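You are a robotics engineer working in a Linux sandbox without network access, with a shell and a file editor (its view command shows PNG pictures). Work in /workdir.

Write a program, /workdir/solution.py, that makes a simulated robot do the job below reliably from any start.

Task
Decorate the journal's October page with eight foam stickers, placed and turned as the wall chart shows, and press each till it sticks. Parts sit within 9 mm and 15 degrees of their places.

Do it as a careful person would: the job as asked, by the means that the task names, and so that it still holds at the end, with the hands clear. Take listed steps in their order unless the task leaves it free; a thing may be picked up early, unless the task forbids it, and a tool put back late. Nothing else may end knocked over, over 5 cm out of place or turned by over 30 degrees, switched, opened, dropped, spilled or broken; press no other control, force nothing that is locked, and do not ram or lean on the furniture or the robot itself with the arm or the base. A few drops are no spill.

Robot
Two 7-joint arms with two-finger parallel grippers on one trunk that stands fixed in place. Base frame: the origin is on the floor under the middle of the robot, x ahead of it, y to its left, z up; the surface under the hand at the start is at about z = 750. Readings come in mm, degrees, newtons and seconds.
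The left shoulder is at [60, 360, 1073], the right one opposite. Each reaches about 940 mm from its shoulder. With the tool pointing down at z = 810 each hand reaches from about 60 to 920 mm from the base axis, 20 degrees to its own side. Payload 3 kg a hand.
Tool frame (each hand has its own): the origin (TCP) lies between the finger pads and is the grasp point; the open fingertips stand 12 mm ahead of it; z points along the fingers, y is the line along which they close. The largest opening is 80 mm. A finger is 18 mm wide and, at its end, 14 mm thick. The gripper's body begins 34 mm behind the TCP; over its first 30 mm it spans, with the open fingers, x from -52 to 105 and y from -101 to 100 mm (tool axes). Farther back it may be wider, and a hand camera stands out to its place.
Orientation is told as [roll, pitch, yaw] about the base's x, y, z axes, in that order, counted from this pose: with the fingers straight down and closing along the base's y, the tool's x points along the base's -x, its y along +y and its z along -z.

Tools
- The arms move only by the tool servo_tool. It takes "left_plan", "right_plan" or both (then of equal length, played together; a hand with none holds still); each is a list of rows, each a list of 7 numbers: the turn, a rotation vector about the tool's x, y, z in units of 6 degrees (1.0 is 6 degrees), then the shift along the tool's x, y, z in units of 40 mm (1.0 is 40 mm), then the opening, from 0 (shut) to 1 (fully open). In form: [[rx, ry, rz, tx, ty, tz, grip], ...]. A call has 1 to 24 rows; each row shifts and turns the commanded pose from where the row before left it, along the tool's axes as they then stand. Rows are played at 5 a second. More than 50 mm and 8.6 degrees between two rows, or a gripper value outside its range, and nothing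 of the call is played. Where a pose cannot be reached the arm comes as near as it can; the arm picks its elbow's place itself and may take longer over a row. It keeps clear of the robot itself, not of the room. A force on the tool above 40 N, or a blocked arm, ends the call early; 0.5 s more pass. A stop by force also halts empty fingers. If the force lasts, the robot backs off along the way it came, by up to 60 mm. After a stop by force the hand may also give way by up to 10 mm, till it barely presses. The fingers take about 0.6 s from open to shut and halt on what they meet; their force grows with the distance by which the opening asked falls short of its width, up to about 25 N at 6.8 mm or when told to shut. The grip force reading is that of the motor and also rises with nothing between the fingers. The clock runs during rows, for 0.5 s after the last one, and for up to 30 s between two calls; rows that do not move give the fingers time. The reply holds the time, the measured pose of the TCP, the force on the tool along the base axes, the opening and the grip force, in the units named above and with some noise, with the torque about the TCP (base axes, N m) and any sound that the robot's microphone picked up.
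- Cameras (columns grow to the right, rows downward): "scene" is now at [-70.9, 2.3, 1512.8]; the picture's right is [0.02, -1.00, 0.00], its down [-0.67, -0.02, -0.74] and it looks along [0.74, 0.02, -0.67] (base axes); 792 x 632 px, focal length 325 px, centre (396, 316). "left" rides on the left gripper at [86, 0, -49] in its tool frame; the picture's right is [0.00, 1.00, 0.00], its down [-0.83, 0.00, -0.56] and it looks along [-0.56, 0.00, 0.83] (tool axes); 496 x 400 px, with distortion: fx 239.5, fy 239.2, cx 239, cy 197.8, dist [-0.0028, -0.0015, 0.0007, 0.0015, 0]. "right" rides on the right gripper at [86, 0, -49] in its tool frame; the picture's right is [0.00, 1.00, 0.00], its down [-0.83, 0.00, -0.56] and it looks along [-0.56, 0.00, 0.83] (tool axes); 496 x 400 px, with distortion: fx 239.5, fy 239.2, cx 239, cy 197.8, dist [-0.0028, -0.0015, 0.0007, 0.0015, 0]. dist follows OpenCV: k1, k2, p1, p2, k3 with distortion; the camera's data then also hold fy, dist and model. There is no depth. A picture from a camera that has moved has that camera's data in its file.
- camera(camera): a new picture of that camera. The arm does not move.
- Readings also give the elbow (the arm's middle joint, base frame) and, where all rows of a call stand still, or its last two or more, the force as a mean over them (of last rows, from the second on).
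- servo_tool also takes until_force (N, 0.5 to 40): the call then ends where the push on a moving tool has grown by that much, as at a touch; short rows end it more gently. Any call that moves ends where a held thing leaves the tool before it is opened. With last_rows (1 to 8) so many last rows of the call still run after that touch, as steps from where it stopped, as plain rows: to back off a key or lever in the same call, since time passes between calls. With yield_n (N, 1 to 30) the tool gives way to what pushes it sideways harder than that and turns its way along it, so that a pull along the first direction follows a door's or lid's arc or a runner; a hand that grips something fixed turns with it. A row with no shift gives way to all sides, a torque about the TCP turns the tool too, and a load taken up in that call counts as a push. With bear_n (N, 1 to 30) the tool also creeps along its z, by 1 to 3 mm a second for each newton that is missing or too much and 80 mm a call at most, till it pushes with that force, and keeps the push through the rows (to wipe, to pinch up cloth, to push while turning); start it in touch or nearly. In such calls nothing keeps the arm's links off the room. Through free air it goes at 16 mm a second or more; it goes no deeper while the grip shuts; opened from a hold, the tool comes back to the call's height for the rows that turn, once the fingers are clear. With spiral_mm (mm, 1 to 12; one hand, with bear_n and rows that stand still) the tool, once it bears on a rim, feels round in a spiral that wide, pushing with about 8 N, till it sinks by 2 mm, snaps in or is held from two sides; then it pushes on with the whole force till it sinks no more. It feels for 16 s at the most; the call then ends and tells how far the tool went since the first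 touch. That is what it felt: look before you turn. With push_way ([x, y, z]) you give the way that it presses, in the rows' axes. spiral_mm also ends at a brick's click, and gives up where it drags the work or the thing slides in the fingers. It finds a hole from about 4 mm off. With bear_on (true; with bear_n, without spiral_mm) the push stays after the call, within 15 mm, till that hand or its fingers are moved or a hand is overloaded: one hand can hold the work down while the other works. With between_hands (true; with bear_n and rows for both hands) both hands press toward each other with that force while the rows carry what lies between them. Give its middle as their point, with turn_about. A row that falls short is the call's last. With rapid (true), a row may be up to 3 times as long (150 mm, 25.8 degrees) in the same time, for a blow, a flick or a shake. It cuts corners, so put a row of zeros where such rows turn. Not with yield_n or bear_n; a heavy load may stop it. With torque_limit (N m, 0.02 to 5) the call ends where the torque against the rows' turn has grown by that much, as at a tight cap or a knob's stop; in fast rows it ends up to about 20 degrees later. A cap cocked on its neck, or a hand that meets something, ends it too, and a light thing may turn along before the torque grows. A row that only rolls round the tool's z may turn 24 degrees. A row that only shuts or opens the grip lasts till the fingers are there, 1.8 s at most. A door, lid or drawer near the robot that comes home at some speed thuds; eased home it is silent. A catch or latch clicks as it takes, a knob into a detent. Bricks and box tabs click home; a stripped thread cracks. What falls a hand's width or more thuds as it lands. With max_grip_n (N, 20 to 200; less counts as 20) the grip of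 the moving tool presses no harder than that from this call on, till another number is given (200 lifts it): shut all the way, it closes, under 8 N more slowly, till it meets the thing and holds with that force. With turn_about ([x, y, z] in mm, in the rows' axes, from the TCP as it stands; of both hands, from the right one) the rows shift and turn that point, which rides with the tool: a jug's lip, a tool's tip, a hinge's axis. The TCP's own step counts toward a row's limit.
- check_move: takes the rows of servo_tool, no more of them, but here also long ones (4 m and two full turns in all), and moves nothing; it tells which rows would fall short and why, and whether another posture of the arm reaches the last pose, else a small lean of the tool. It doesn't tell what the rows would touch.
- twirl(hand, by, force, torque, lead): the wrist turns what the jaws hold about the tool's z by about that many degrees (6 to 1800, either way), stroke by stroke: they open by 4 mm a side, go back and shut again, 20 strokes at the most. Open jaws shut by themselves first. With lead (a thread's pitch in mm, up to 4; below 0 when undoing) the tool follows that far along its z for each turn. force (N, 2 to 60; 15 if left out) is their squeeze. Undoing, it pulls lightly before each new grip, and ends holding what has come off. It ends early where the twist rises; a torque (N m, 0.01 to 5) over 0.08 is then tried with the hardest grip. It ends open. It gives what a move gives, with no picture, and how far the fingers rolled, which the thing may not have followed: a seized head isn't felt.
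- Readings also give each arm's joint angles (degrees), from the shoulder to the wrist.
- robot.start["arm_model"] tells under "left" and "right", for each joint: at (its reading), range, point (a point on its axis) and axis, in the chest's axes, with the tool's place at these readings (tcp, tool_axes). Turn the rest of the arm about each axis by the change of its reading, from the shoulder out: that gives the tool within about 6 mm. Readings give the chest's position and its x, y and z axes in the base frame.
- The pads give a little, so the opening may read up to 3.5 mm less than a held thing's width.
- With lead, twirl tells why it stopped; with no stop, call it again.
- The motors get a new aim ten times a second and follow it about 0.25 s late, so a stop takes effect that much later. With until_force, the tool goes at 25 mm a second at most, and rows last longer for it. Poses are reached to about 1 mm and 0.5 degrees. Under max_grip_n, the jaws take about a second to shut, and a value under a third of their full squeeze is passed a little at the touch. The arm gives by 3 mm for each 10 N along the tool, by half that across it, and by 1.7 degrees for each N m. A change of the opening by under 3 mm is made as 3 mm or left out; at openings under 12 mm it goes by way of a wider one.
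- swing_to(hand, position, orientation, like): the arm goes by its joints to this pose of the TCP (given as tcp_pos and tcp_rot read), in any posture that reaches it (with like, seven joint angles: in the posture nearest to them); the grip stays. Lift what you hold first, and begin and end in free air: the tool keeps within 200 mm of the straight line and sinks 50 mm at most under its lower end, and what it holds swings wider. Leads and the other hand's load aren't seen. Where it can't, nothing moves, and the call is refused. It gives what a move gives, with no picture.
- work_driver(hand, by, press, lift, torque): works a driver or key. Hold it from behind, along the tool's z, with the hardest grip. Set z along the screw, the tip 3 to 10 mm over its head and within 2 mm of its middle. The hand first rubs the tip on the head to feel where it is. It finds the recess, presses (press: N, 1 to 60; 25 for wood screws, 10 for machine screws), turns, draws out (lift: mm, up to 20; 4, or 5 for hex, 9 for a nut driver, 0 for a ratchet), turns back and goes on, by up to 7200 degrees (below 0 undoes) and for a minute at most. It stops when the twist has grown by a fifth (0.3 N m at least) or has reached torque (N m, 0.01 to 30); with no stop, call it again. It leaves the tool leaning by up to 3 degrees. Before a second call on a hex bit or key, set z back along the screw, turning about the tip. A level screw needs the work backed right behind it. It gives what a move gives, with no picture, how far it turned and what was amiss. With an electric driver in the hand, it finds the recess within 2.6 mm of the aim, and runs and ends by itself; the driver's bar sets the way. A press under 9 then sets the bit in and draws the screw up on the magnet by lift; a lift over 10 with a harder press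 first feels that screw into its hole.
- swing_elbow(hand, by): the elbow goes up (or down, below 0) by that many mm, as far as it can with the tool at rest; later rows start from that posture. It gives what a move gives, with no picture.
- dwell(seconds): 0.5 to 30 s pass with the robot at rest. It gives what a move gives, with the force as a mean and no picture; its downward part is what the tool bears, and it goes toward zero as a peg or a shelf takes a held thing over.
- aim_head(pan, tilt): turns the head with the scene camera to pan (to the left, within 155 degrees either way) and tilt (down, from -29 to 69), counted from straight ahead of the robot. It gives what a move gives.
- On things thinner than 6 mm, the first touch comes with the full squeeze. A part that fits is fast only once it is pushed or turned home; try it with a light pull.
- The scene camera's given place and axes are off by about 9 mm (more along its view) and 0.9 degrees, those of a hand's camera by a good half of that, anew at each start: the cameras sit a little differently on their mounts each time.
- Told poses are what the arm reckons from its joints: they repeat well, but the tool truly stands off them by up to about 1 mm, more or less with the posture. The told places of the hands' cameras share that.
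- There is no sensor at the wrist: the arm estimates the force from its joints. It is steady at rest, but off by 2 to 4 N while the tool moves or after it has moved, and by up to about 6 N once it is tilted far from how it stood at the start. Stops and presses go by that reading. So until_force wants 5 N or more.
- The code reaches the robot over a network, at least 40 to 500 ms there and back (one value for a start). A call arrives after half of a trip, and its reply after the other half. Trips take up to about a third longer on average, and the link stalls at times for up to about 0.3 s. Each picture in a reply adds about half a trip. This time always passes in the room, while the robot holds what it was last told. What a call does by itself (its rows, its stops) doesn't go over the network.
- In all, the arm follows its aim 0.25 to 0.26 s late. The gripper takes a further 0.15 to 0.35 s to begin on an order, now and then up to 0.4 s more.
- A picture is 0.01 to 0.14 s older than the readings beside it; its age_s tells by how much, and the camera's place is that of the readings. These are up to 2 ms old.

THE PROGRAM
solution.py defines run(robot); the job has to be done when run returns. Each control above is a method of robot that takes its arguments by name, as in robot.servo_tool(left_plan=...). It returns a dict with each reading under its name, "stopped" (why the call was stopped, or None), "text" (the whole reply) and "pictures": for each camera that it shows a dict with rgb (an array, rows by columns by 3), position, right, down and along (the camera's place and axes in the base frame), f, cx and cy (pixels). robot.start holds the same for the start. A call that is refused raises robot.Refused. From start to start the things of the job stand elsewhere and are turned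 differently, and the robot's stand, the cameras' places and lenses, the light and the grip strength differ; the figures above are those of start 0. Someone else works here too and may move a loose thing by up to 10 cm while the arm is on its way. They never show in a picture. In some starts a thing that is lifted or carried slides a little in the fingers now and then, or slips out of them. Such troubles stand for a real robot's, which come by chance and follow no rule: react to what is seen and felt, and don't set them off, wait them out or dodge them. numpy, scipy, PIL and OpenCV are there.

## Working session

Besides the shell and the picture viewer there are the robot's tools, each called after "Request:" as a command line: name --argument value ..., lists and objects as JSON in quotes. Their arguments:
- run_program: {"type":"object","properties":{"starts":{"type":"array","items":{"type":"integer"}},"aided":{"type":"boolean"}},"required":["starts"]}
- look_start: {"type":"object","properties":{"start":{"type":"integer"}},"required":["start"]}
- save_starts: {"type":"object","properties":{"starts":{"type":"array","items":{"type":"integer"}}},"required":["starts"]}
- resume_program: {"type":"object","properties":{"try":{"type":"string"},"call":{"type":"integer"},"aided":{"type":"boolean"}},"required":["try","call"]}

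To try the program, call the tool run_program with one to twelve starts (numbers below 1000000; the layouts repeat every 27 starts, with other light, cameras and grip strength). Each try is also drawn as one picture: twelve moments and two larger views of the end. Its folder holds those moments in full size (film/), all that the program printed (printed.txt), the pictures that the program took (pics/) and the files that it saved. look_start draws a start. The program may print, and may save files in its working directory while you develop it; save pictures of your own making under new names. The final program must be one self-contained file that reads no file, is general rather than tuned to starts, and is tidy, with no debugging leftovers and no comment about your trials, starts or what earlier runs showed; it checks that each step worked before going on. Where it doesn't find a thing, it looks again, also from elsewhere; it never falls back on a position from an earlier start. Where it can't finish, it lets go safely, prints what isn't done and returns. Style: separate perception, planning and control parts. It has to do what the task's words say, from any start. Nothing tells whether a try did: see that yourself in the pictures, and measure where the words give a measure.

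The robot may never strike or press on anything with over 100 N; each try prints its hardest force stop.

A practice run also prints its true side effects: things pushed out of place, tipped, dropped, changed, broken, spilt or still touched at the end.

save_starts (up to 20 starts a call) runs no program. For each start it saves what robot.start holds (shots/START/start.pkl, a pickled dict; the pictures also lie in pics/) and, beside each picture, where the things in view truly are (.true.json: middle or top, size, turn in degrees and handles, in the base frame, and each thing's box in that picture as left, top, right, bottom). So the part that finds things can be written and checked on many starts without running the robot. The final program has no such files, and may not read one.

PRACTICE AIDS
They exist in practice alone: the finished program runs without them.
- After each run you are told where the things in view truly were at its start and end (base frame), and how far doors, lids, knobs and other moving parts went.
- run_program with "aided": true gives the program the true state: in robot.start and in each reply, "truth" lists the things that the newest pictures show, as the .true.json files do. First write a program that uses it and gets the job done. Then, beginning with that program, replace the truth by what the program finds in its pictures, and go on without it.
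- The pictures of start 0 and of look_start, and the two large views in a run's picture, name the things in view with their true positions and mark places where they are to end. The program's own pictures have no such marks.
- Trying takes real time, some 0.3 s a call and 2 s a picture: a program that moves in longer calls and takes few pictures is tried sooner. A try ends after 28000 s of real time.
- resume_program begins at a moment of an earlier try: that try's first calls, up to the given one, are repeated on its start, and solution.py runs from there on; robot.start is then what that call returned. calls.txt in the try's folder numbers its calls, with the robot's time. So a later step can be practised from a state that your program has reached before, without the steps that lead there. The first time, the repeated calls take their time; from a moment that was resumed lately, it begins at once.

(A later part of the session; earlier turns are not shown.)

```bash
cd /workdir && cat parts/p5_desk* parts/p6_planning*
```

```text
# ---------------------------------------------------------------------------------------------
# Perception: the desk
# ---------------------------------------------------------------------------------------------

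def stereo_points(views):
    """Points of the scene that the first view and its close neighbours agree upon."""
    def detail(view):
        surroundings = cv2.GaussianBlur(view.colour, (0, 0), 4.0)
        return view.colour - surroundings * np.float32([0.5, 0.5, 0.8])

    main, others = views[0], views[1:]
    size = main.rgb.shape[1::-1]
    reference, layers = detail(main), [np.dstack([detail(view), view.free]) for view in others]
    anchors = np.float32(size) * np.float32([[0.2, 0.2], [0.8, 0.2], [0.8, 0.7], [0.2, 0.7]])
    levels = main.eye[2] - 1 / np.linspace(1 / (main.eye[2] - TABLE_Z + 30), 1 / 150.0, 80)
    costs = []
    for z in levels:
        on_level, misfits = at_height(main.on_level(anchors, z), z), []
        for view, layer in zip(others, layers):
            warp = cv2.getPerspectiveTransform(np.float32(view.pixels(on_level)), anchors)
            warped = cv2.warpPerspective(layer, warp, size)
            misfit = np.minimum(np.abs(warped[..., :3] - reference).sum(2), 0.4)
            misfits.append(cv2.GaussianBlur(np.where(warped[..., 3] > 0.99, misfit, 0.4), (0, 0), 2))
        costs.append(np.sort(misfits, 0)[:3].mean(0))
    costs = np.array(costs)
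    best = costs.argmin(0)
    elsewhere = np.abs(np.arange(len(levels))[:, None, None] - best) > 3
    sure = costs.min(0) < 0.75 * np.where(elsewhere, costs, np.inf).min(0)
    sure &= (main.free > 0) & (ndimage.median_filter(best, 5) == best)
    rows, columns = np.nonzero(cv2.morphologyEx(np.uint8(sure), cv2.MORPH_OPEN, disc(3)))
    heights = levels[best[rows, columns]]
    return at_height(main.on_level(np.c_[columns, rows], heights[:, None]), heights)


class Obstacles:
    """What stands on the desk, as a field of distances to it."""

    CELL = 4.0
    CORNER = np.array([280.0, -640.0, TABLE_Z])
    SHAPE = (200, 330, 66)

    def __init__(self, points):
        points = points[points[:, 2] > TABLE_Z + 23]
        if len(points):
            points = points[cKDTree(points).query_ball_point(points, 10, return_length=True) >= 25]
        tall = points[:, 2] > TABLE_Z + 75
        levels = TABLE_Z + self.CELL * np.arange(self.SHAPE[2])
        low = cv2.morphologyEx(self.heights_of(points[~tall]), cv2.MORPH_CLOSE, disc(9))
        solid = levels <= low[..., None]
        # A bunch of thin tall things counts as one block, as some of them may not have shown.
        # They fan out from their holder, so the block narrows downward.
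        tops = self.heights_of(points[tall])
        bunches, count = ndimage.label(cv2.dilate(np.uint8(tops > TABLE_Z), disc(9)))
        for bunch in ((bunches == label) & (tops > TABLE_Z) for label in range(1, count + 1)):
            hull = cv2.convexHull(np.int32(np.argwhere(bunch)[:, ::-1]))
            block = cv2.fillConvexPoly(np.zeros(bunch.shape, np.uint8), hull, 1)
            depth = ndimage.distance_transform_edt(block) * self.CELL
            under_top = tops[bunch].max() - levels
            narrowing = np.minimum(2.0 + 0.13 * under_top, 0.25 * depth.max())
            solid |= (under_top >= 0) & (depth[..., None] > narrowing)
        self.highest = levels[solid.any((0, 1))].max()
        self.field = np.float32(ndimage.distance_transform_edt(~solid) - 0.5) * self.CELL

    def heights_of(self, points):
        cells = np.round((points - self.CORNER) / self.CELL).astype(int)[:, :2]
        inside = np.all((cells >= 0) & (cells < self.SHAPE[:2]), 1)
        heights = np.full(self.SHAPE[:2], TABLE_Z, np.float32)
        np.maximum.at(heights, tuple(cells[inside].T), points[inside, 2])
        return heights

    def gap(self, points):
        cells = np.moveaxis((points - self.CORNER) / self.CELL, -1, 0)
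        return ndimage.map_coordinates(self.field, cells, order=1, mode="nearest")


def green_patches(view):
    """Middles of rack-sized green areas on the desk, the largest first."""
    cell = 4.0
    ahead = view.on_level([view.lens[:2, 2]], RACK_FLOOR_Z)[0]
    plane = ahead + grid(np.arange(-300, 300, cell), np.arange(-400, 400, cell))
    points = at_height(plane, RACK_FLOOR_Z)
    seen = view.sample(view.free, points) > 0.99
    redness = view.sample(view.colour, points)[..., 0]
    green = np.uint8(seen & (redness < np.median(redness[seen]) - 0.3))
    labels, count = ndimage.label(cv2.morphologyEx(green, cv2.MORPH_CLOSE, disc(11)))
    patches = sorted((plane[labels == label] for label in range(1, count + 1)), key=len)[::-1]
    return [(patch.min(0) + patch.max(0)) / 2 for patch in patches if len(patch) * cell ** 2 > 5000]


# ---------------------------------------------------------------------------------------------
# Planning: what the arms can reach and where they fit
# ---------------------------------------------------------------------------------------------

SHOULDER = {"left": np.array([60.0, 360.0, 1073.0]), "right": np.array([60.0, -360.0, 1073.0])}
PARKED = {"left": np.array([430.0, 520.0, 1020.0, 0.0, 0.0]),
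          "right": np.array([430.0, -520.0, 1020.0, 0.0, 0.0])}
MIDDLE_TWIST = {"left": -45.0, "right": 45.0}   # of the last joint's range, from the arm's plane
MOST_TWIST = 152.0
UPPER_ARM, FOREARM, FOREARM_KINK = 326.6, 392.8, 12.1
WRIST_HEIGHT, WRIST_OFFSET = 207.0, 88.0
MOST_STRETCH = 712.0                            # from shoulder to wrist
TILTS = (0.0, 8.0, -8.0, 14.0, -14.0, 20.0, -20.0, 25.0, -25.0)
CARRY_Z = RAIL_Z + 34.0


def box_surface(low, high):
    spans = [np.linspace(a, b, int(np.ceil((b - a) / 16.0)) + 1) for a, b in zip(low, high)]
    points = np.array(list(product(*spans)))
    return points[np.any((points == low) | (points == high), 1)]


# The hand's surface in tool axes: body, side box, camera and its stalk, flange, button housing.
HAND_POINTS = np.concatenate([
    box_surface((-23, -102, -108), (23, 102, -34)),
    box_surface((-52, -16, -80), (-28, 16, -45)),
    box_surface((74, -22, -84), (106, 22, -52)),
    box_surface((28, -5, -92), (76, 5, -78)),
    *(at_height(45.0 * heading(np.arange(0.0, 360.0, 20.0)), z) for z in (-105, -125, -145, -165)),
    box_surface((-36, -90, -160), (36, -45, -110)),
])
# The fingers with what they may hold; without their tips, which may pass closer over things.
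FINGER_POINTS = box_surface((-22, -54, -34), (22, 54, -4))


def subdivided(waypoints, most_mm, most_degrees):
    """Poses along straight legs between waypoints, the first left out."""
    poses = []
    for start, end in zip(waypoints, waypoints[1:]):
        count = max(np.linalg.norm((end - start)[:3]) / most_mm,
                    np.linalg.norm((end - start)[3:]) / most_degrees, 1)
        poses.extend(np.linspace(start, end, int(np.ceil(count)) + 1)[1:])
    return np.array(poses)


def twist_of(hand, poses):
    return poses[..., 3] - bearing(poses[..., :2] - SHOULDER[hand][:2]) - MIDDLE_TWIST[hand]


def within_twist(hand, poses):
    """The same poses, with whole turns added to their yaw as the last joint needs them."""
    twist = twist_of(hand, poses)
    return poses + (wrapped(twist) - twist)[..., None] * [0, 0, 0, 1, 0]


def posture(hand, poses):
    """With the elbow up: the wrist's place, the forearm's direction, and the wrist's bend."""
    pointing = tool_axes(poses)[..., 2]
    above = poses[:, :3] - WRIST_HEIGHT * pointing
    forearm = level = unit((above - SHOULDER[hand]) * [1, 1, 0])
    for _ in range(3):
        ahead = forearm + 0.5 * level
        ahead = unit(ahead - np.sum(ahead * pointing, 1, keepdims=True) * pointing)
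        wrist = above - WRIST_OFFSET * ahead
        span = wrist - SHOULDER[hand]
        stretch = np.linalg.norm(span, axis=1)
        cosine = (FOREARM ** 2 + stretch ** 2 - UPPER_ARM ** 2) / (2 * FOREARM * stretch)
        dip = (np.arccos(np.clip(cosine, -1, 1)) - np.arcsin(span[:, 2] / stretch)
               + np.radians(FOREARM_KINK))
        level = unit(span * [1, 1, 0])
        forearm = level * np.cos(dip)[:, None] - np.outer(np.sin(dip), [0, 0, 1])
    return wrist, forearm, np.degrees(np.arcsin(np.sum(forearm * ahead, 1)))


def reach_costs(hand, poses):
    """0 for poses that are comfortably reached, infinite for those that aren't reached."""
    wrist, _, bend = posture(hand, poses)
    stretch = np.linalg.norm(wrist - SHOULDER[hand], axis=1)
    twist = np.abs(twist_of(hand, poses))
    cost = (np.maximum(stretch - MOST_STRETCH + 22, 0) / 15) ** 2 + (np.maximum(15 - bend, 0) / 15) ** 2
    cost += (np.maximum(twist - MOST_TWIST + 15, 0) / 15) ** 2
    reached = (stretch < MOST_STRETCH) & (stretch > 300) & (bend > -12) & (twist < MOST_TWIST)
    return np.where(reached, cost, np.inf)


def clearances(hand, poses, obstacles, points=HAND_POINTS):
    """Least distance of hand, wrist and forearm from what stands on the desk."""
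    axes = tool_axes(poses)
    surface = poses[:, None, :3] + points @ axes.transpose(0, 2, 1)
    wrist, forearm, _ = posture(hand, poses)
    balls = [(poses[:, :3] - WRIST_HEIGHT * axes[..., 2], 52), (wrist, 62),
             (wrist - 90 * forearm, 70), (wrist - 180 * forearm, 75)]
    return np.min([obstacles.gap(surface).min(1)]
                  + [obstacles.gap(middle) - radius for middle, radius in balls], 0)


def pose_costs(hand, poses, obstacles, points=HAND_POINTS):
    cost = reach_costs(hand, poses)
    reached = np.isfinite(cost)
    gap = clearances(hand, poses[reached], obstacles, points)
    cost[reached] += np.where(gap > 2, (np.maximum(18 - gap, 0) / 8) ** 3, np.inf)
    return cost


def plan_route(hand, start, goal, obstacles):
    """Waypoints from one pose to another: up, then around what is tall or else over it, down."""
    points = np.r_[HAND_POINTS, FINGER_POINTS]
    shifts = np.r_[[[0.0, 0.0]], *(r * heading(np.arange(0.0, 360.0, 45.0)) for r in (60, 130, 210))]
    shifts = np.pad(shifts, ((0, 0), (0, 3)))
    over_all = obstacles.highest + 45.0
    for floor in (CARRY_Z, over_all):
        first, last = (raised(pose, max(floor - pose[2], 0.0)) for pose in (start, goal))
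        needed = min(25.0, *clearances(hand, np.array([first, last]), obstacles, points) - 1.5)

        def passable(one, other):
            poses = subdivided([one, other], 15.0, 6.0)
            return (np.isfinite(reach_costs(hand, poses)[:-1]).all()
                    and clearances(hand, poses, obstacles, points).min() >= needed)

        if passable(first, last):
            return [first, last, goal]
        exits = [pose for pose in first + shifts if passable(first, pose)]
        entries = [pose for pose in last + shifts if passable(pose, last)]
        routes = [[first, one, other, last, goal] for one, other in product(exits, entries)]
        routes.sort(key=lambda route: np.linalg.norm(np.diff(route, axis=0)[:, :3], axis=1).sum())
        for route in routes:
            if passable(route[1], route[2]):
                return route
    raise Failure(f"the {hand} arm has no free way")


def aimed_poses(target, distance, yaws, tilts):
    """Poses whose camera has the target at this distance, in the part that no finger hides."""
    poses = np.pad(grid(yaws, tilts).reshape(-1, 2), ((0, 0), (3, 0)))
    slant = np.radians(CAMERA_SLANT - 9.0 - poses[:, 4])
    sight = np.c_[heading(poses[:, 3]) * np.sin(slant)[:, None], -np.cos(slant)]
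    poses[:, :3] = target - distance * sight - tool_axes(poses) @ CAMERA_AT
    return poses


def plan_view(hand, target, distance, obstacles, like, steadiness=0.3):
    """Cost and pose of a steep view of a point, turned not far from a given pose."""
    yaws = like[3] + np.arange(-180.0, 180.0, 15.0)
    tilts = np.r_[like[4], np.arange(-15.0, 31.0, 10.0)]
    farther = np.array([1.0, 1.2, 1.45])
    poses = np.concatenate([aimed_poses(target, distance * by, yaws, tilts) for by in farther])
    poses = within_twist(hand, poses)
    cost = pose_costs(hand, poses, obstacles, np.r_[HAND_POINTS, FINGER_POINTS])
    cost += np.repeat(4.0 * (farther - 1), len(poses) // len(farther))
    cost += ((CAMERA_SLANT - 9.0 - poses[:, 4]) / 30) ** 2
    cost += steadiness * np.abs(poses[:, 3:] - like[3:]) @ [1 / 60, 1 / 20]
    cost[poses[:, 2] < target[2] + 60] = np.inf
    return cost.min(), poses[cost.argmin()]


# ---------------------------------------------------------------------------------------------
# Planning: how the fingers meet a sticker
# ---------------------------------------------------------------------------------------------

PICK_PLAY = 4.5      # between a finger that comes down and the sticker beside it
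RELEASE_PLAY = 1.5   # the same when the finger leaves
NUDGE_PLAY = 3.5
SQUASH = 7.0         # by which the opening asked falls short of a gripped sticker's width
DEPTHS = (0.0, 2.5, 5.0)

# A contact: the TCP's place and the hand's yaw in the sticker's axes, the hand's tilt, how deep
# the fingers go under the sticker, the span that they must clear, the sticker's width between
# the pads, and the side that a finger pushes to.
CONTACT = np.dtype([(name, float) for name in
                    ("x", "y", "yaw", "tilt", "depth", "span", "width", "side", "cost")])


def tip_span(tilt, height):
    """From where to where a finger reaches ahead of the TCP, up to a height over its lowest edge."""
    angle = np.radians(np.maximum(np.abs(tilt), 1e-3))
    edge = FINGER_HALF_WIDTH * np.cos(angle) - TIP_REACH * np.sin(angle)
    near = edge - np.minimum(height / np.tan(angle), 2 * FINGER_HALF_WIDTH * np.cos(angle))
    far = edge + height * np.tan(angle)
    return np.where(tilt >= 0, [near, far], [-far, -near])


def tilt_cost(tilt):
    return (tilt / (22.0 if tilt > 0 else 16.0)) ** 2


def flanks(outline, yaw):
    """Functions for how far a sticker reaches to the left and to the right of a hand's heading."""
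    ahead, left = turned(outline, -yaw).T
    order = np.roll(np.arange(len(ahead)), -ahead.argmin())
    split = ahead[order].argmax()
    sides = sorted((order[:split + 1], order[:split - 1:-1]), key=lambda side: -left[side].mean())
    return [lambda at, side=side, sign=sign: np.interp(at, ahead[side], sign * left[side])
            for side, sign in zip(sides, (1, -1))]


def grip_contacts(sticker):
    """Edge grips all round a sticker; the cheaper, the less it can turn or be squeezed out."""
    contacts, middles = [], np.arange(-6.0, 6.1, 1.5)[:, None]
    for yaw in np.arange(0.0, 360.0, 6.0):
        left, right = flanks(sticker.outline, yaw)
        for tilt, depth in product(TILTS, DEPTHS):
            pad = np.linspace(*tip_span(tilt, depth + 2.5), 13)
            tcp = middles - pad.mean()
            stations, bearing_at, slopes, reaches, lengths = tcp + pad, [], [], [], []
            for flank in (left, right):
                reach = flank(stations)
                dent = np.maximum(reach - reach.max(1, keepdims=True) + 2.0, 0)
                share = dent / dent.sum(1, keepdims=True)
                bearing_at.append(np.sum(share * stations, 1))
                slopes.append(np.sum(share * (flank(stations + 1) - flank(stations - 1)) / 2, 1))
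                reaches.append(reach.max(1))
                lengths.append(dent.mean(1) / 2.0 * np.ptp(pad))
            width = reaches[0] + reaches[1]
            skew = (bearing_at[0] - bearing_at[1]) / width
            slide = np.maximum(np.abs(slopes[0] + skew), np.abs(slopes[1] - skew))
            cost = ((slide / 0.2) ** 2 + (np.mean(bearing_at, 0) / 7) ** 2
                    + 1.0 - np.max(lengths, 0) / 24 - np.min(lengths, 0) / 36)
            best = cost.argmin()
            aside = (reaches[0][best] - reaches[1][best]) / 2
            swept = tcp[best] + np.linspace(*tip_span(tilt, depth + 4.5) + [-1.5, 1.5], 13)
            span = 2 * max(left(swept).max() - aside, right(swept).max() + aside)
            contacts.append((*turned([tcp[best, 0], aside], yaw), yaw, tilt, depth, span,
                             width[best], 0.0, cost[best] + tilt_cost(tilt) - 0.25 * depth))
    return np.rec.array(contacts, CONTACT)


def press_contacts():
    """Ways to set the shut fingertips on a sticker's middle."""
    return np.rec.array(
        [(*turned([-tip_span(tilt, 0.5).mean(), 0.0], yaw), yaw, tilt, 0, 0, 0, 0, tilt_cost(tilt))
         for yaw, tilt in product(np.arange(0.0, 360.0, 10.0), TILTS)], CONTACT)


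def nudge_contacts(sticker):
    """Ways to set the shut fingers beside a sticker, so as to push it with a finger's back."""
    contacts = []
    for yaw in np.arange(0.0, 360.0, 15.0):
        for (side, flank), tilt in product(zip((-1, 1), flanks(sticker.outline, yaw)), TILTS):
            tcp = -tip_span(tilt, 2.0).mean()
            reach = flank(tcp + np.linspace(*tip_span(tilt, 4.5), 9))
            aside = -side * (reach.max() + NUDGE_PLAY + FINGER_THICKNESS)
            contacts.append((*turned([tcp, aside], yaw), yaw, tilt, 0, 0, 0, side,
                             tilt_cost(tilt) + (np.ptp(reach) / 5) ** 2))
    return np.rec.array(contacts, CONTACT)


def contact_poses(hand, contacts, place):
    """Poses of these contacts, with the fingertips level with the sticker's underside."""
    xy = place.outward(np.stack([contacts.x, contacts.y], -1))
    z = place.z - THICKNESS + tip_depth(contacts.tilt)
    poses = np.stack([xy[..., 0], xy[..., 1], z, place.turn + contacts.yaw, contacts.tilt], -1)
    return within_twist(hand, poses)


def finger_costs(contacts, poses, clutter, play):
    """Cost of bringing the fingertips close to low things, given as points on their tops."""
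    tips = poses[:, 2:3] - tip_depth(poses[:, 4:])
    near = np.linalg.norm(clutter[:, :2] - poses[:, :2].mean(0), axis=1) < 70
    clutter = clutter[near & (clutter[:, 2] > tips.min() + 1.0)]
    ahead, left = np.moveaxis(turned(clutter[:, :2] - poses[:, None, :2], -poses[:, 3:4]), -1, 0)
    over_tips = clutter[:, 2] - tips
    back, front = tip_span(poses[:, 4:], np.maximum(over_tips, 0.0) + 0.5)
    inner = (contacts.width[:, None] - SQUASH) / 2
    outer = contacts.span[:, None] / 2 + play + FINGER_THICKNESS
    gaps = np.max([back - ahead, ahead - front, inner - np.abs(left), np.abs(left) - outer], 0)
    gap = np.where(over_tips > 1.0, gaps, np.inf).min(1, initial=10.0)
    return np.where(gap > 0.5, (np.maximum(5.0 - gap, 0) / 2) ** 2, 40.0 - 5.0 * gap)


def contact_costs(hand, contacts, place, obstacles, clutter, play=0.0, depth=0.0):
    """Cost of each contact with a sticker at a place, the fingers going so deep under it."""
    poses = contact_poses(hand, contacts, place)
    poses[:, 2] -= depth
    cost = pose_costs(hand, poses, obstacles)
    cost[(depth > 0) & (place.z < RAIL_Z) & np.isfinite(cost)] = np.inf
    fits = np.isfinite(cost)
    if fits.any():
        cost[fits] += finger_costs(contacts[fits], poses[fits], clutter, play)
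    return cost


class Choice(NamedTuple):
    cost: float
    hand: str
    contact: np.record


def cheapest(costs, contacts):
    """The best of the contacts, given their costs for each hand."""
    return min((Choice(cost.min(), hand, contacts[cost.argmin()]) for hand, cost in costs.items()),
               key=lambda choice: choice.cost)


RELAY_COST = 2.5


def plan_transfer(grips, penalties, source, goal, rests, obstacles, clutter):
    """The grip for a sticker's next move, and the place that the move ends at.

    Where no grip suits both ends, the sticker is first laid on one of the resting places.
    """
    def picking(hand, some, place):
        return contact_costs(hand, some, place, obstacles, clutter, PICK_PLAY, some.depth)

    def laying(hand, some, place):
        return contact_costs(hand, some, place, obstacles, clutter, RELEASE_PLAY)

    def leg(known, other_costs, other_place, keep):
        choices = []
        for hand in HANDS:
            best = np.argsort(known[hand])[:keep]
            cost = known[hand][best] + other_costs(hand, grips[best], other_place)
            choices.append(cheapest({hand: cost}, grips[best]))
        return min(choices, key=lambda choice: choice.cost)

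    at_source = {hand: grips.cost + penalties[hand] + picking(hand, grips, source)
                 for hand in HANDS}
    at_goal = {hand: np.where(grips.depth == 0, grips.cost + laying(hand, grips, goal), np.inf)
               for hand in HANDS}
    direct = leg(at_source, laying, goal, len(grips))
    total, best = direct.cost, (direct, goal)
    least = RELAY_COST + sum(min(map(np.min, end.values())) for end in (at_source, at_goal))
    for rest in rests:
        if total <= least + 0.3:
            break
        first = leg(at_source, laying, rest, 40)
        cost = RELAY_COST + first.cost + leg(at_goal, picking, rest, 30).cost
        if cost < total:
            total, best = cost, (first, rest)
    if not np.isfinite(total):
        raise Failure("no grip on it is within reach and clear of other things")
    return best
```

```bash
cd /workdir && cat parts/p7_control* dev/debug.py
```

```text
# ---------------------------------------------------------------------------------------------
# Control
# ---------------------------------------------------------------------------------------------

ROWS_PER_CALL = 24
ROW_MM, ROW_DEGREES = 40.0, 6.0         # the units of a row
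UPRIGHT = np.diag([-1.0, 1.0, -1.0])    # tool axes at zero roll, pitch and yaw
DOWN = np.array([0.0, 0.0, -1.0])
GRIP_FORCE = 4.0
MOST_STIFFNESS = 2.8                    # N per mm, of the arm on foam


class Arm:
    """One arm with its gripper and camera."""

    def __init__(self, robot, hand):
        self.robot, self.hand = robot, hand
        self.mount = np.zeros(4)
        self.pose = np.zeros(5)
        self.note(robot.start)
        self.asked_opening = min(self.opening, FULL_OPENING)

    def note(self, reply):
        def reading(name):
            return reply[f"{self.hand}_{name}"]

        self.axes = Rotation.from_euler("xyz", reading("tcp_rot"), degrees=True).as_matrix() @ UPRIGHT
        yaw = self.pose[3] + wrapped(bearing(self.axes[:2, 1]) - 90.0 - self.pose[3])
        self.pose = np.r_[reading("tcp_pos"), yaw, np.degrees(np.arcsin(self.axes[2, 0]))]
        self.opening, self.squeeze = reading("grip_width"), reading("grasp_force")
        self.force = np.array(reply.get(f"{self.hand}_mean force", reading("wrist_force")))

    def play(self, steps, **options):
        """Play rows of [turn, shift] with the opening asked; returns why they stopped, or None."""
        for first in range(0, len(steps), ROWS_PER_CALL):
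            rows = [[*map(float, step), self.asked_opening / FULL_OPENING]
                    for step in steps[first:first + ROWS_PER_CALL]]
            try:
                reply = self.robot.servo_tool(**{f"{self.hand}_plan": rows}, **options)
            except self.robot.Refused as refusal:
                raise Failure(f"the {self.hand} arm refused a move: {refusal}") from refusal
            self.note(reply)
            if reply["stopped"]:
                return reply["stopped"]
        return None

    def steps_through(self, poses):
        points = np.r_[[self.pose[:3]], poses[:, :3]]
        axes = np.r_[[self.axes], tool_axes(poses)]
        back = axes[:-1].transpose(0, 2, 1)
        turns = Rotation.from_matrix(back @ axes[1:]).as_rotvec(degrees=True)
        shifts = (back @ np.diff(points, axis=0)[..., None])[..., 0]
        return np.c_[turns / ROW_DEGREES, shifts / ROW_MM]

    def follow(self, waypoints, pace=40.0):
        """Go through poses in free air, at so many mm a row, and come to rest at the last."""
        poses = subdivided([self.pose, *waypoints], pace, 7.0)
        legs = np.array_split(poses, -(-len(poses) // (ROWS_PER_CALL - 2)))
        for leg in legs:
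            stop = self.play(np.r_[self.steps_through(leg), np.zeros((2, 6))])
            if stop:
                raise Failure(f"the {self.hand} arm was stopped: {stop}")
        if np.linalg.norm(self.pose - poses[-1]) > 1.2:
            self.play(np.r_[self.steps_through(poses[-1:]), np.zeros((2, 6))])
        if np.linalg.norm(self.pose - poses[-1]) > 3.0:
            raise Failure(f"the {self.hand} arm falls short of a pose")

    def shift(self, by, pace, rest=2, **options):
        """Shift the arm's aim, also against a load; returns why it stopped, or None."""
        count = max(1, int(np.ceil(np.linalg.norm(by) / pace)))
        step = np.r_[np.zeros(3), self.axes.T @ by / count / ROW_MM]
        return self.play(np.r_[[step] * count, np.zeros((rest, 6))], **options)

    def rest(self, seconds):
        return self.play(np.zeros((max(2, round(5 * seconds)), 6)))

    def set_opening(self, opening):
        opening = float(np.clip(opening, 0.0, FULL_OPENING))
        if opening != self.asked_opening:
            self.asked_opening = opening
            self.rest(1.2)

    @property
    def holding(self):
        return self.squeeze > 2.5 and self.opening > 10.0

    def grip(self, width):
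        """Close on foam of about this width, firmly but without squeezing it out."""
        self.set_opening(width - SQUASH)
        for _ in range(3):
            if self.squeeze < GRIP_FORCE:
                self.set_opening(self.asked_opening - 3.2)
        return self.holding

    def feel_down(self, pose, beyond):
        """Lower the hand to a pose and so far beyond it, till it touches; returns if it did."""
        self.follow([raised(pose, 4.0 if beyond else 11.0)], pace=12.0)
        for _ in range(2):
            way = DOWN * (self.pose[2] - pose[2] + beyond)
            if not self.shift(way, 1.0, rest=0, until_force=6.0):
                return False
            if self.pose[2] < pose[2] + 1.5:
                break
        return True

    def set_down(self, pose):
        """Bring the fingertips onto the surface that a pose has them on, or else to the pose."""
        if not self.feel_down(pose, 4.5):
            self.shift(-DOWN * 4.0, 2.0)

    def press_down(self, force, seconds):
        """From a light touch, press straight down; returns the force that was kept up."""
        self.shift(-DOWN * 1.5, 1.5)
        unloaded, depth = self.force[2], 0.0
        for _ in range(6):
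            missing = force - (self.force[2] - unloaded)
            if missing < 2.0:
                break
            depth += missing / MOST_STIFFNESS
            if self.shift(DOWN * missing / MOST_STIFFNESS, 1.5, rest=3):
                break
        self.rest(seconds)
        kept = self.force[2] - unloaded
        self.shift(-DOWN * (depth + 4.0), 3.0)
        return kept

    def look(self):
        picture = self.robot.camera(camera=self.hand)["pictures"][self.hand]
        return View(picture, self.pose[:3], self.axes, self.opening, self.mount)


# ---- development logging ----
import pickle, time, traceback
_LOG = open('log.txt', 'w')
_S = {'t': 0.0, 'truth': {}, 'fresh': {}, 'n': 0, 'depth': 0, 'job': None, 'calls': 0}
_NAMES = ['ice cream', 'donut', 'ice lolly', 'macaron', 'strawberry', 'cupcake', 'cheesecake', 'chocolate cake']
np.set_printoptions(linewidth=200, suppress=True, precision=1)
def _log(*a):
    print('%6.1f c%-4d' % (_S['t'], _S['calls']), '  ' * _S['depth'], *a, file=_LOG, flush=True)
def _name(k):
    j = _S['job']
    return _NAMES[j.stickers.index(k)] if j and k in j.stickers else '?'
def _fmt(v):
    if isinstance(v, Sticker): return _name(v)
    if isinstance(v, Place): return '(%.1f %.1f %.1f %.1f)' % tuple(v)
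    if isinstance(v, Arm): return v.hand
    if isinstance(v, np.record): return '<x%.1f y%.1f yaw%.0f t%.0f d%.1f o%.1f w%.1f s%.0f c%.1f>' % tuple(v)
    if isinstance(v, np.recarray): return 'contacts'
    if isinstance(v, np.ndarray): return str(v) if v.size < 7 else 'arr'
    if isinstance(v, (float, np.floating)): return '%.2f' % v
    if isinstance(v, (tuple, list)): return '[' + ' '.join(map(_fmt, v[:8])) + ']'
    if isinstance(v, (View, Pattern, Obstacles)): return type(v).__name__
    if isinstance(v, dict): return 'dict'
    return str(v)
def _trace(cls, name, enter=True, after=None):
    inner = getattr(cls, name)
    def outer(self, *a, **k):
        if enter: _log(name, *map(_fmt, a)); _S['depth'] += 1
        try:
            r = inner(self, *a, **k)
        except Exception as e:
            _log('!!', name, type(e).__name__, e); raise
        finally:
            if enter: _S['depth'] -= 1
        if after: _log(' ' + name, *([] if enter else map(_fmt, a)), '->', _fmt(r), after(self, r, *a))
        return r
    setattr(cls, name, outer)
def _true(k, place):
    t = _S['fresh'].get('foam %s sticker' % _name(k))
    if not t: return ''
    p = _tplace(k, t); a = _S['job'].arms[_S['job'].working]
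    return 'TRUE %s tilt %s err(hand axes) %s %.0f' % (_fmt(p), t['tilt'], turned(place.xy - p.xy, -a.pose[3]), wrapped(place.turn - p.turn))
_DT = [-10, 0, 20, 0, 0, -20, 0, 20]
def _tplace(k, t):
    dt = _DT[_S['job'].stickers.index(k)]; o = turned(k.outline, dt)
    return Place(*(t['centre'][:2] - turned((o.min(0) + o.max(0)) / 2, t['yaw'] + 90)), t['centre'][2] + 2, wrapped(t['yaw'] + 90 + dt))
def _armstate(a): return '%s pose %s F %s open %.1f asked %.1f sq %.1f elbow %s' % (a.hand, a.pose, a.force, a.opening, a.asked_opening, a.squeeze, np.int32(a.elbow))
for _n in ('prepare', 'decorate_with', 'transfer', 'pick', 'lay', 'press', 'nudge', 'let_go', 'withdraw', 'hunt'): _trace(Job, _n)
_trace(Job, 'sticks', True, lambda s, r, k: '')
_trace(Job, 'calibrate', False, lambda s, r, a: np.round(a.mount, 2))
_trace(Job, 'locate', False, lambda s, r, k: 'off %s %s' % (_fmt(s.offset(k)), _true(k, r)))
_trace(Job, 'confirm', False, lambda s, r, k, p: '')
_trace(Job, 'last_look', False, lambda s, r, a, k, l: _true(k, r))
_trace(Job, 'grip_as_held', False, lambda s, r, a, k, g: _true(k, hand_place(a.pose)))
_trace(Job, 'choose', False, lambda s, r, *a: '')
_trace(Job, 'note_page', False, lambda s, r, *a: '%s %s %s' % (s.working, _fmt(s.desk.page), [(t['centre'], t['yaw']) for n, t in _S['fresh'].items() if n == 'bullet journal']))
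for _n in ('grip', 'press_down', 'feel_down'): _trace(Arm, _n, False, lambda s, r, *a: _armstate(s))
_note, _look, _play, _init, _plan = Arm.note, Arm.look, Arm.play, Job.__init__, plan_transfer
def _n2(self, reply):
    _S['t'] = reply.get('t', _S['t']); _S['truth'].update({t['name']: t for t in reply.get('truth') or []}); _note(self, reply); self.elbow = reply[self.hand + '_elbow']
Arm.note = _n2
def _p2(self, steps, **o):
    _S['calls'] += -(-len(steps) // 24)
    r = _play(self, steps, **o)
    if r and 'as was asked' not in r: _log('STOP', r[:70], _armstate(self))
    return r
Arm.play = _p2
def _l2(self):
    _S['calls'] += 1
    r = self.robot.camera(camera=self.hand)
    _S['fresh'] = {t['name']: t for t in r.get('truth') or []}
    return View(r['pictures'][self.hand], self.pose[:3], self.axes, self.opening, self.mount)
Arm.look = _l2
def _i2(self, robot):
    _init(self, robot); _S['job'] = self
Job.__init__ = _i2
def plan_transfer(*a):
    r = _plan(*a); _log('plan', _fmt(r)); return r
```

```bash
cd /workdir && cat parts/p8_job*
```

```text
# ---------------------------------------------------------------------------------------------
# The job
# ---------------------------------------------------------------------------------------------

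HOVER = 35.0                  # height over a sticker of the last look before touching it
CLOSE_ENOUGH = (4.0, 6.0)     # offset and turn at which a sticker is pressed straight away
GOOD_ENOUGH = (6.0, 10.0)     # the same, once it has been moved several times
TOLERANCE = (9.0, 15.0)
PRESS_FORCE, PRESS_SECONDS = 28.0, 4.0
NUDGE = 3.5
MOST_STEPS = 9                # for one sticker in one round
ROUNDS = 3


def within(offset, limits):
    return offset[0] <= limits[0] and offset[1] <= limits[1]


class Desk:
    """What is known of the things on the desk."""

    def __init__(self, obstacles, page):
        self.obstacles, self.page = obstacles, page
        self.places = {}     # of the stickers, where they were last seen or let go
        self.rack = np.zeros((0, 3))    # points on its rails and on what may stay on them

    def on_page(self, place, margin=0.0):
        over = np.all(np.abs(self.page.inward(place.xy)) < PAGE_SIZE / 2 + margin)
        return over and place.z < RAIL_Z

    def page_moved_to(self, page):
        for sticker, place in self.places.items():
            if self.on_page(place):
                self.places[sticker] = page.carrying(place.relative_to(self.page))
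        self.page = page

    def note_rack(self, places):
        """Trace the rack from the stickers, which lie balanced and evenly spaced on its rails."""
        middles = np.array([place.xy for place in places.values()])
        steps = (middles[:, None] - middles).reshape(-1, 2)
        steps = steps[np.abs(np.linalg.norm(steps, axis=1) - 60.0) < 15.0]
        turn = bearing(heading(4 * bearing(steps)).sum(0)) / 4
        rack = Place(*middles.mean(0), RAIL_Z, turn)
        outlines = [rack.inward(place.outward(sticker.outline)) for sticker, place in places.items()]
        middles = np.array([(outline.min(0) + outline.max(0)) / 2 for outline in outlines])
        rails, slots = (np.unique([row[np.abs(row - one) < 20].mean() for one in row])
                        for row in middles.T)
        bars = grid(np.add.outer(rails, np.linspace(-1, 1, 5) * RAIL_WIDTH / 2).ravel(),
                    np.arange(slots[0] - 30.0, slots[-1] + 31.0, 3.0))
        points = [at_height(rack.outward(bars.reshape(-1, 2)), RAIL_Z)]
        for slot in grid(rails, slots).reshape(-1, 2):
            if np.linalg.norm(middles - slot, axis=1).min() > 20:
                ring = slot + 15.0 * heading(np.arange(0.0, 360.0, 10.0))
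                points.append(at_height(rack.outward(ring), RAIL_Z + THICKNESS))
        self.rack = np.concatenate(points)

    def clutter(self, around):
        """Points on the tops of the low things that the fingers must keep off near a sticker."""
        facing_page = grid(np.arange(-105.0, 106.0, 3.0), PAGE_SIZE[1] / 2 + np.arange(1.0, 40.0, 4.0))
        points = [self.rack, at_height(self.page.outward(facing_page.reshape(-1, 2)), self.page.z + 8.0)]
        for sticker, place in self.places.items():
            if sticker is not around:
                rings = np.r_[sticker.outline[::3], 0.5 * sticker.outline[::12]]
                points.append(at_height(place.outward(rings), place.z))
        return np.concatenate(points)

    def resting_places(self, sticker, lettering):
        """Free places on the page where a sticker can be laid to be gripped anew."""
        spots = grid(np.arange(-80.0, 81.0, 8.0), np.arange(-44.0, 45.0, 8.0)).reshape(-1, 2)
        taken = np.r_[self.page.inward(self.clutter(sticker)[:, :2]), lettering.points[::20]]
        room = cKDTree(taken).query(spots)[0] - np.linalg.norm(sticker.outline, axis=1).max()
        room = np.minimum(room, 8.0) - 0.01 * np.linalg.norm(spots - [-50, -20], axis=1)
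        chosen = []
        for spot in spots[np.argsort(-room)[:np.sum(room > -2.0)]]:
            if all(np.linalg.norm(spot - other) > 35 for other in chosen):
                chosen.append(spot)
        return [self.page.carrying(Place(*spot, THICKNESS, turn))
                for spot in chosen[:4] for turn in (0, 30, -30, 60, -60, 90, -90, 135, -135, 180)]


def places_to_look(middle):
    """A point, then points around it, the nearest first."""
    offsets = grid(*[150.0 * np.arange(-2, 3)] * 2).reshape(-1, 2)
    points = middle + offsets[np.argsort(np.linalg.norm(offsets, axis=1), kind="stable")]
    return [point for point in points if 380 < point[0] < 950 and abs(point[1]) < 500]


class Job:
    def __init__(self, robot):
        self.arms = {hand: Arm(robot, hand) for hand in HANDS}
        self.working = None
        self.desk = self.lettering = None
        self.stickers, self.grips, self.penalties = [], {}, {}
        self.lost = set()      # stickers whose place and height must be found anew
        self.stuck = {}        # sticker -> its offset and turn from its goal
        self.troubles = {}

    # --- moving ---

    def travel(self, hand, pose, pace=40.0):
        """Take a hand to a pose, with the other one out of the way."""
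        if self.working not in (None, hand):
            self.park()
        self.working, arm = hand, self.arms[hand]
        arm.follow(plan_route(hand, arm.pose, pose, self.desk.obstacles), pace)
        return arm

    def park(self):
        if self.working:
            self.travel(self.working, PARKED[self.working])
            self.working = None

    def with_change_of_arm(self, hand, cost):
        return cost + (0.0 if hand == self.working else 0.7)

    def overview(self, point, z, distance):
        """A steep view of a point of the desk, by the arm that is better placed for it."""
        plans = {hand: plan_view(hand, np.r_[point, z], distance, self.desk.obstacles, arm.pose)
                 for hand, arm in self.arms.items()}
        hand = min(HANDS, key=lambda hand: self.with_change_of_arm(hand, plans[hand][0]))
        cost, pose = plans[hand]
        if not np.isfinite(cost):
            return None
        self.arms[hand].set_opening(FULL_OPENING)
        return self.travel(hand, pose).look()

    # --- getting ready ---

    def face_wall(self, arm):
        """Yield views of the wall ahead from several places."""
        side = np.sign(SHOULDER[arm.hand][1])
        for x, y, z in ((680, 250, 1100), (680, 80, 1100), (640, 420, 1100), (600, 200, 1220)):
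            arm.follow([np.array([x, side * y, z, 0.0, CAMERA_SLANT - 90.0])])
            yield arm.look()

    def calibrate(self, arm):
        arm.set_opening(FULL_OPENING)
        for view in self.face_wall(arm):
            mount = measure_mount(view)
            if mount is not None:
                arm.mount = mount
                return
        raise Failure(f"the {arm.hand} camera doesn't show the finger pads")

    def study_chart(self, arm):
        """Find the chart, judge its distance from two views, and read it from close by."""
        for far in self.face_wall(arm):
            far_corners = find_chart_frame(far)
            if far_corners is None:
                continue
            arm.follow([arm.pose + np.r_[70.0 * unit(far.rays(far_corners).mean(0)), 0, 0] + [0, 0, 20, 0, 0]])
            near = arm.look()
            near_corners = find_chart_frame(near)
            if near_corners is None:
                continue
            frame = triangulate([far, near], [far_corners, near_corners])
            distance = max(np.ptp(frame[:, 2]) * near.lens[1, 1] / 250.0, 220.0)
            for farther, aside in ((1.0, 0.0), (1.1, 50.0), (1.25, -50.0)):
                eye = frame.mean(0) + farther * distance * np.array([-1.0, 0.0, 0.23]) + [0, aside, 0]
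                pose = np.r_[eye - arm.axes @ CAMERA_AT, arm.pose[3:]]
                if np.isfinite(reach_costs(arm.hand, pose[None])[0]):
                    arm.follow([pose])
                    view = arm.look()
                    corners = find_chart_frame(view)
                    chart = None if corners is None else read_chart(view, corners)
                    if chart:
                        return chart
        return None

    def scan(self, arm, point):
        """A view of the desk around a point from well above, and the stereo points in it."""
        middle = aimed_poses(np.r_[point, TABLE_Z], 390.0, [0.0], [10.0])[0]
        views = []
        for step in ((0, 0), (0, 40), (-40, 0), (0, -40), (40, 0)):
            arm.follow([middle + np.r_[step, 0, 0, 0]])
            views.append(arm.look())
        return views[0], stereo_points(views)

    def prepare(self):
        for arm in self.arms.values():
            arm.follow([raised(arm.pose, max(1050.0 - arm.pose[2], 0.0)), PARKED[arm.hand]])
        chart, scans = None, []
        for hand, point in (("left", (640, 180)), ("right", (700, -120))):
            arm = self.arms[hand]
            self.calibrate(arm)
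            chart = chart or self.study_chart(arm)
            scans.append(self.scan(arm, point))
            arm.follow([PARKED[hand]])
        if not chart:
            raise Failure("the wall chart couldn't be read")
        self.stickers, self.lettering = chart
        for sticker in self.stickers:
            self.grips[sticker] = grip_contacts(sticker)
            self.penalties[sticker] = {hand: np.zeros(len(self.grips[sticker])) for hand in HANDS}
        views, points = zip(*scans)
        ahead = views[0].on_level([views[0].lens[:2, 2]], PAGE_Z)[0]
        self.desk = Desk(Obstacles(np.concatenate(points)), Place(*ahead, PAGE_Z, 0.0))
        if not self.note_page(views[0], reach=220.0):
            self.see_page()
        self.find_rack(views[::-1])

    def find_rack(self, views):
        """Note where the stickers lie on the first green thing that carries several of them."""
        middle = np.mean([view.eye[:2] for view in views], 0)
        others = (self.overview(point, RAIL_Z, 330.0) for point in places_to_look(middle))
        for view in filter(None, chain(views, others)):
            for patch in green_patches(view):
                around = Place(*patch, RAIL_Z + THICKNESS, 0.0)
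                found = {sticker: sticker.pattern.search(view, around, 140) for sticker in self.stickers}
                places = {sticker: seen.place for sticker, seen in found.items() if seen}
                if len(places) > STICKER_COUNT // 2:
                    self.desk.places = places
                    self.desk.note_rack(places)
                    around = Place(*np.mean([place.xy for place in places.values()], 0), around.z, 0.0)
                    self.lost = set(self.stickers) - set(places)
                    places.update(dict.fromkeys(self.lost, around))
                    return
        raise Failure("the rack with the stickers wasn't found")

    # --- looking ---

    def note_page(self, view, reach=130.0):
        page = self.desk.page
        seen = (self.lettering.search(view, page, 15, 8) if reach < 200 else None) \
            or self.lettering.search(view, page, reach, 45)
        if seen:
            self.desk.page_moved_to(seen.place)
        return bool(seen)

    def see_page(self):
        """Measure the page's place; returns a view of the whole page."""
        for point in places_to_look(self.desk.page.xy):
            view = self.overview(point, PAGE_Z, 240.0)
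            if view and self.note_page(view):
                if np.linalg.norm(self.desk.page.xy - point) < 25:
                    return view
                return self.see_page()
        raise Failure("the October page wasn't found")

    def locate(self, sticker):
        """Measure a sticker's place, and the page's too if it lies there."""
        desk = self.desk
        if desk.on_page(desk.places[sticker], margin=10.0):
            view = self.see_page()
        else:
            view = self.overview(desk.places[sticker].xy, desk.places[sticker].z, 220.0)
        seen = None
        if view and sticker not in self.lost:
            seen = sticker.pattern.search(view, desk.places[sticker], 10, 30)
        desk.places[sticker] = seen.place if seen else self.hunt(sticker)
        self.lost.discard(sticker)
        return desk.places[sticker]

    def hunt(self, sticker):
        """Look for a sticker all around its last known place, at any height."""
        desk = self.desk
        self.lost.add(sticker)
        for point in places_to_look(desk.places[sticker].xy):
            if desk.page.inward(point)[1] > PAGE_SIZE[1] / 2:
                continue    # the sticker sheets beyond the journal show the same pictures
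            view = self.overview(point, PAGE_Z, 260.0)
            found = [sticker.pattern.search(view, Place(*point, z + THICKNESS, 0.0), 120)
                     for z in (RAIL_Z, PAGE_Z) if view]
            for seen in sorted(filter(None, found), key=lambda seen: -seen.score):
                place = self.confirm(sticker, seen.place)
                if place:
                    return place
        raise Failure("it wasn't found")

    def confirm(self, sticker, place):
        """A sticker's place and height from two near views, or None if it isn't there."""
        first = self.overview(place.xy, place.z, 180.0)
        if first is None:
            return None
        arm = self.arms[self.working]
        sideways = np.r_[40.0 * heading(arm.pose[3] + 90.0), 0, 0, 0]
        poses = np.array([arm.pose + sideways, arm.pose - sideways])
        second = self.travel(arm.hand, poses[pose_costs(arm.hand, poses, self.desk.obstacles).argmin()]).look()
        found = [sticker.pattern.search(view, place, 25, 30) for view in (first, second)]
        if not all(found):
            return None
        pixels = [[view.pixels(np.array(seen.place[:3]))] for view, seen in zip((first, second), found)]
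        start = Place(*triangulate([first, second], pixels)[0], found[0].place.turn)
        seen = sticker.pattern.refine([first, second], start, free_height=True)
        plausible = TABLE_Z - 2 < seen.place.z < RAIL_Z + 40 and seen.score > sticker.pattern.least_score
        return seen.place if plausible else None

    def last_look(self, arm, sticker, limits):
        """From just above a sticker, measure its place once more."""
        expected = self.desk.places[sticker]
        seen = sticker.pattern.search(arm.look(), expected, 12, 30)
        if not (seen and within(seen.place.offset_from(expected), limits)):
            self.lost.add(sticker)
            raise Failure("it wasn't where it had been seen")
        return seen.place

    # --- handling ---

    def transfer(self, sticker):
        """Move a sticker to its goal, or to a place on the page from where that can be done."""
        desk, grips = self.desk, self.grips[sticker]
        penalties = {hand: self.with_change_of_arm(hand, self.penalties[sticker][hand]) for hand in HANDS}
        choice, end = plan_transfer(
            grips, penalties, desk.places[sticker], desk.page.carrying(sticker.goal),
            desk.resting_places(sticker, self.lettering), desk.obstacles, desk.clutter(sticker))
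        # Should the sticker need moving again, like grips are then less welcome.
        alike = (np.abs(wrapped(2 * (grips.yaw - choice.contact.yaw))) < 30) & (grips.tilt == choice.contact.tilt)
        self.penalties[sticker][choice.hand] += 0.7 * alike
        end_on_page = end.relative_to(desk.page)
        arm = self.pick(choice.hand, sticker, choice.contact)
        try:
            self.lay(arm, sticker, choice.contact, end_on_page)
        except Failure:
            desk.places[sticker] = Place(*arm.pose[:2], TABLE_Z + THICKNESS, 0.0)
            self.lost.add(sticker)
            raise

    def pick(self, hand, sticker, grip):
        hover = raised(contact_poses(hand, grip, self.desk.places[sticker]), HOVER - min(grip.tilt, 0))
        arm = self.travel(hand, hover)
        arm.set_opening(grip.span + 2 * PICK_PLAY)
        place = self.desk.places[sticker] = self.last_look(arm, sticker, (7.0, 12.0))
        pose = contact_poses(hand, grip, place)
        if grip.depth:
            arm.feel_down(raised(pose, -grip.depth), 0.0)
        else:
            arm.follow([raised(pose, 12.0)])
            arm.set_down(pose)
        if arm.pose[2] > pose[2] + THICKNESS - 1.5:
            raise Failure("a finger came down on something")
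        if not arm.grip(grip.width):
            raise Failure("the fingers didn't get hold of it")
        return arm

    def carry(self, arm, pose):
        """Take a held sticker to a pose."""
        for tries_left in (2, 1, 0):
            try:
                self.travel(arm.hand, pose, pace=25.0)
                break
            except Failure:
                if not (arm.holding and tries_left):
                    raise
        if not arm.holding:
            raise Failure("it slipped out of the fingers")

    def grip_as_held(self, arm, sticker, grip):
        """The grip as the camera shows it now; as it was, if the sticker doesn't show clearly."""
        hand = hand_place(arm.pose)
        turn = hand.turn - grip.yaw
        expected = Place(*(hand.xy - turned([grip.x, grip.y], turn)),
                         hand.z - tip_depth(grip.tilt) + THICKNESS + grip.depth, turn)
        squash = np.clip(arm.opening / grip.width, 0.7, 1.0)
        seen = sticker.pattern.search(arm.look(), expected, 10, 36, squash) if grip.tilt > -15 else None
        if not seen:
            return grip
        held, relative = grip.copy(), hand.relative_to(seen.place)
        held.x, held.y, held.yaw = relative.x, relative.y, relative.turn
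        return held

    def lay(self, arm, sticker, grip, end_on_page):
        """Lift a gripped sticker, carry it to a place on the page, and let go of it there."""
        desk, hand = self.desk, arm.hand
        arm.shift(-DOWN * (12.0 + grip.depth), 4.0)
        cost, pose = plan_view(hand, np.r_[desk.page.xy, PAGE_Z], 160.0, desk.obstacles,
                               contact_poses(hand, grip, desk.page.carrying(end_on_page)), steadiness=3.0)
        if np.isfinite(cost):
            self.carry(arm, pose)
            self.note_page(arm.look())
        clutter = desk.clutter(sticker)
        for end in [desk.page.carrying(end_on_page), *desk.resting_places(sticker, self.lettering)]:
            if np.isfinite(contact_costs(hand, np.rec.array([tuple(grip)], CONTACT), end, desk.obstacles, clutter, RELEASE_PLAY)[0]):
                break
        else:
            raise Failure("there is no place to lay it with this grip")
        self.carry(arm, raised(contact_poses(hand, grip, end), 15.0))
        held = self.grip_as_held(arm, sticker, grip)
        if np.isfinite(pose_costs(hand, contact_poses(hand, held, end)[None], desk.obstacles)[0]):
            grip = held
        arm.set_down(contact_poses(hand, grip, end))
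        arm.set_opening(grip.span + 2 * RELEASE_PLAY)
        desk.places[sticker] = end
        arm.follow([raised(arm.pose, 20.0)], pace=10.0)

    def choose(self, sticker, contacts, clutter):
        place = self.desk.places[sticker]
        choice = cheapest({hand: self.with_change_of_arm(hand, contacts.cost) + contact_costs(
            hand, contacts, place, self.desk.obstacles, clutter) + 0.002 * np.abs(
            contact_poses(hand, contacts, place)[:, 3] - self.arms[hand].pose[3]) for hand in HANDS}, contacts)
        if not np.isfinite(choice.cost):
            raise Failure("the fingers can't get at it")
        return choice

    def press(self, sticker, force, seconds):
        _, hand, contact = self.choose(sticker, press_contacts(), np.zeros((0, 3)))
        pose = contact_poses(hand, contact, self.desk.places[sticker])
        arm = self.travel(hand, raised(pose, HOVER - min(contact.tilt, 0)))
        place = self.last_look(arm, sticker, (6.0, 10.0))
        arm.set_opening(0.0)
        top = raised(contact_poses(hand, contact, place), THICKNESS)
        arm.follow([raised(top, 15.0)])
        if not arm.feel_down(top, 6.0):
            raise Failure("the fingers didn't meet it")
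        kept = arm.press_down(force, seconds)
        arm.follow([raised(top, 20.0)])
        if kept < 0.7 * force:
            raise Failure("it wasn't pressed hard enough")

    def nudge(self, sticker, depth):
        """Push a sticker lightly from the side."""
        _, hand, contact = self.choose(sticker, nudge_contacts(sticker), self.desk.clutter(sticker))
        pose = contact_poses(hand, contact, self.desk.places[sticker])
        arm = self.travel(hand, raised(pose, HOVER - min(contact.tilt, 0)))
        pose = contact_poses(hand, contact, self.last_look(arm, sticker, (6.0, 10.0)))
        arm.set_opening(0.0)
        arm.follow([raised(pose, 15.0)])
        arm.set_down(pose)
        push = contact.side * (NUDGE_PLAY + depth) * arm.axes[:, 1]
        arm.shift(push - 0.4 * DOWN, 1.0)
        arm.shift(-push, 3.0, rest=0)
        arm.follow([raised(pose, 20.0)])

    def sticks(self, sticker):
        """Nudge a pressed sticker: one that sticks takes the journal along, a loose one slides."""
        desk = self.desk
        before = self.locate(sticker).relative_to(desk.page)
        for depth in (NUDGE, NUDGE + 2.0):
            start = desk.page.outward(before.xy)
            self.nudge(sticker, depth)
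            after = self.locate(sticker).relative_to(desk.page)
            if not within(after.offset_from(before), (1.3, 4.0)):
                return False
            if np.linalg.norm(desk.page.outward(before.xy) - start) > 1.2:
                return True
        return False

    def offset(self, sticker):
        """How far a sticker is from its goal, by what was last seen."""
        return self.desk.places[sticker].offset_from(self.desk.page.carrying(sticker.goal))

    def decorate_with(self, sticker):
        """Look, and take the next step that this sticker needs, until it sticks at its goal."""
        moves = presses = 0
        for _ in range(MOST_STEPS):
            try:
                self.locate(sticker)
                if not within(self.offset(sticker), CLOSE_ENOUGH if moves < 3 and not presses else GOOD_ENOUGH):
                    moves += 1
                    self.transfer(sticker)
                    continue
                presses += 1
                self.press(sticker, PRESS_FORCE + 2.0 * min(presses - 1, 2), PRESS_SECONDS * presses)
                if self.sticks(sticker):
                    self.stuck[sticker] = self.offset(sticker)
                    return
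                self.troubles[sticker] = "it didn't stick"
            except Failure as failure:
                self.troubles[sticker] = str(failure)
                self.let_go()

    def let_go(self):
        """Free the working hand: set down what it holds, and lift it off the desk."""
        arm = self.arms.get(self.working)
        if arm is None:
            return
        if arm.holding:
            arm.shift(DOWN * (arm.pose[2] - TABLE_Z), 3.0, rest=0, until_force=6.0)
            arm.shift(-DOWN, 1.0)
        if arm.asked_opening > 0.0:
            arm.set_opening(max(arm.asked_opening, arm.opening) + SQUASH + 2 * RELEASE_PLAY)
        arm.shift(-DOWN * max(CARRY_Z - arm.pose[2], 0.0), 10.0)

    def withdraw(self):
        self.let_go()
        self.park()

    def report(self):
        for sticker in self.stickers:
            if sticker not in self.stuck:
                print(f"Not done: {sticker.name}: {self.troubles.get(sticker, 'it was not placed')}.")
            elif not within(self.stuck[sticker], TOLERANCE):
                print(f"Not done: {sticker.name} sticks off its place.")
            else:
                print("Done: {}, off by {:.1f} mm and {:.0f} degrees.".format(sticker.name, *self.stuck[sticker]))


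def run(robot):
    job = Job(robot)
    try:
        job.prepare()
        for _, sticker in product(range(ROUNDS), job.stickers):
            if sticker not in job.stuck:
                job.decorate_with(sticker)
    except Failure as failure:
        print(f"The job was given up: {failure}.")
    try:
        job.withdraw()
    except Failure as failure:
        print(f"The hands couldn't be parked: {failure}.")
    job.report()
```

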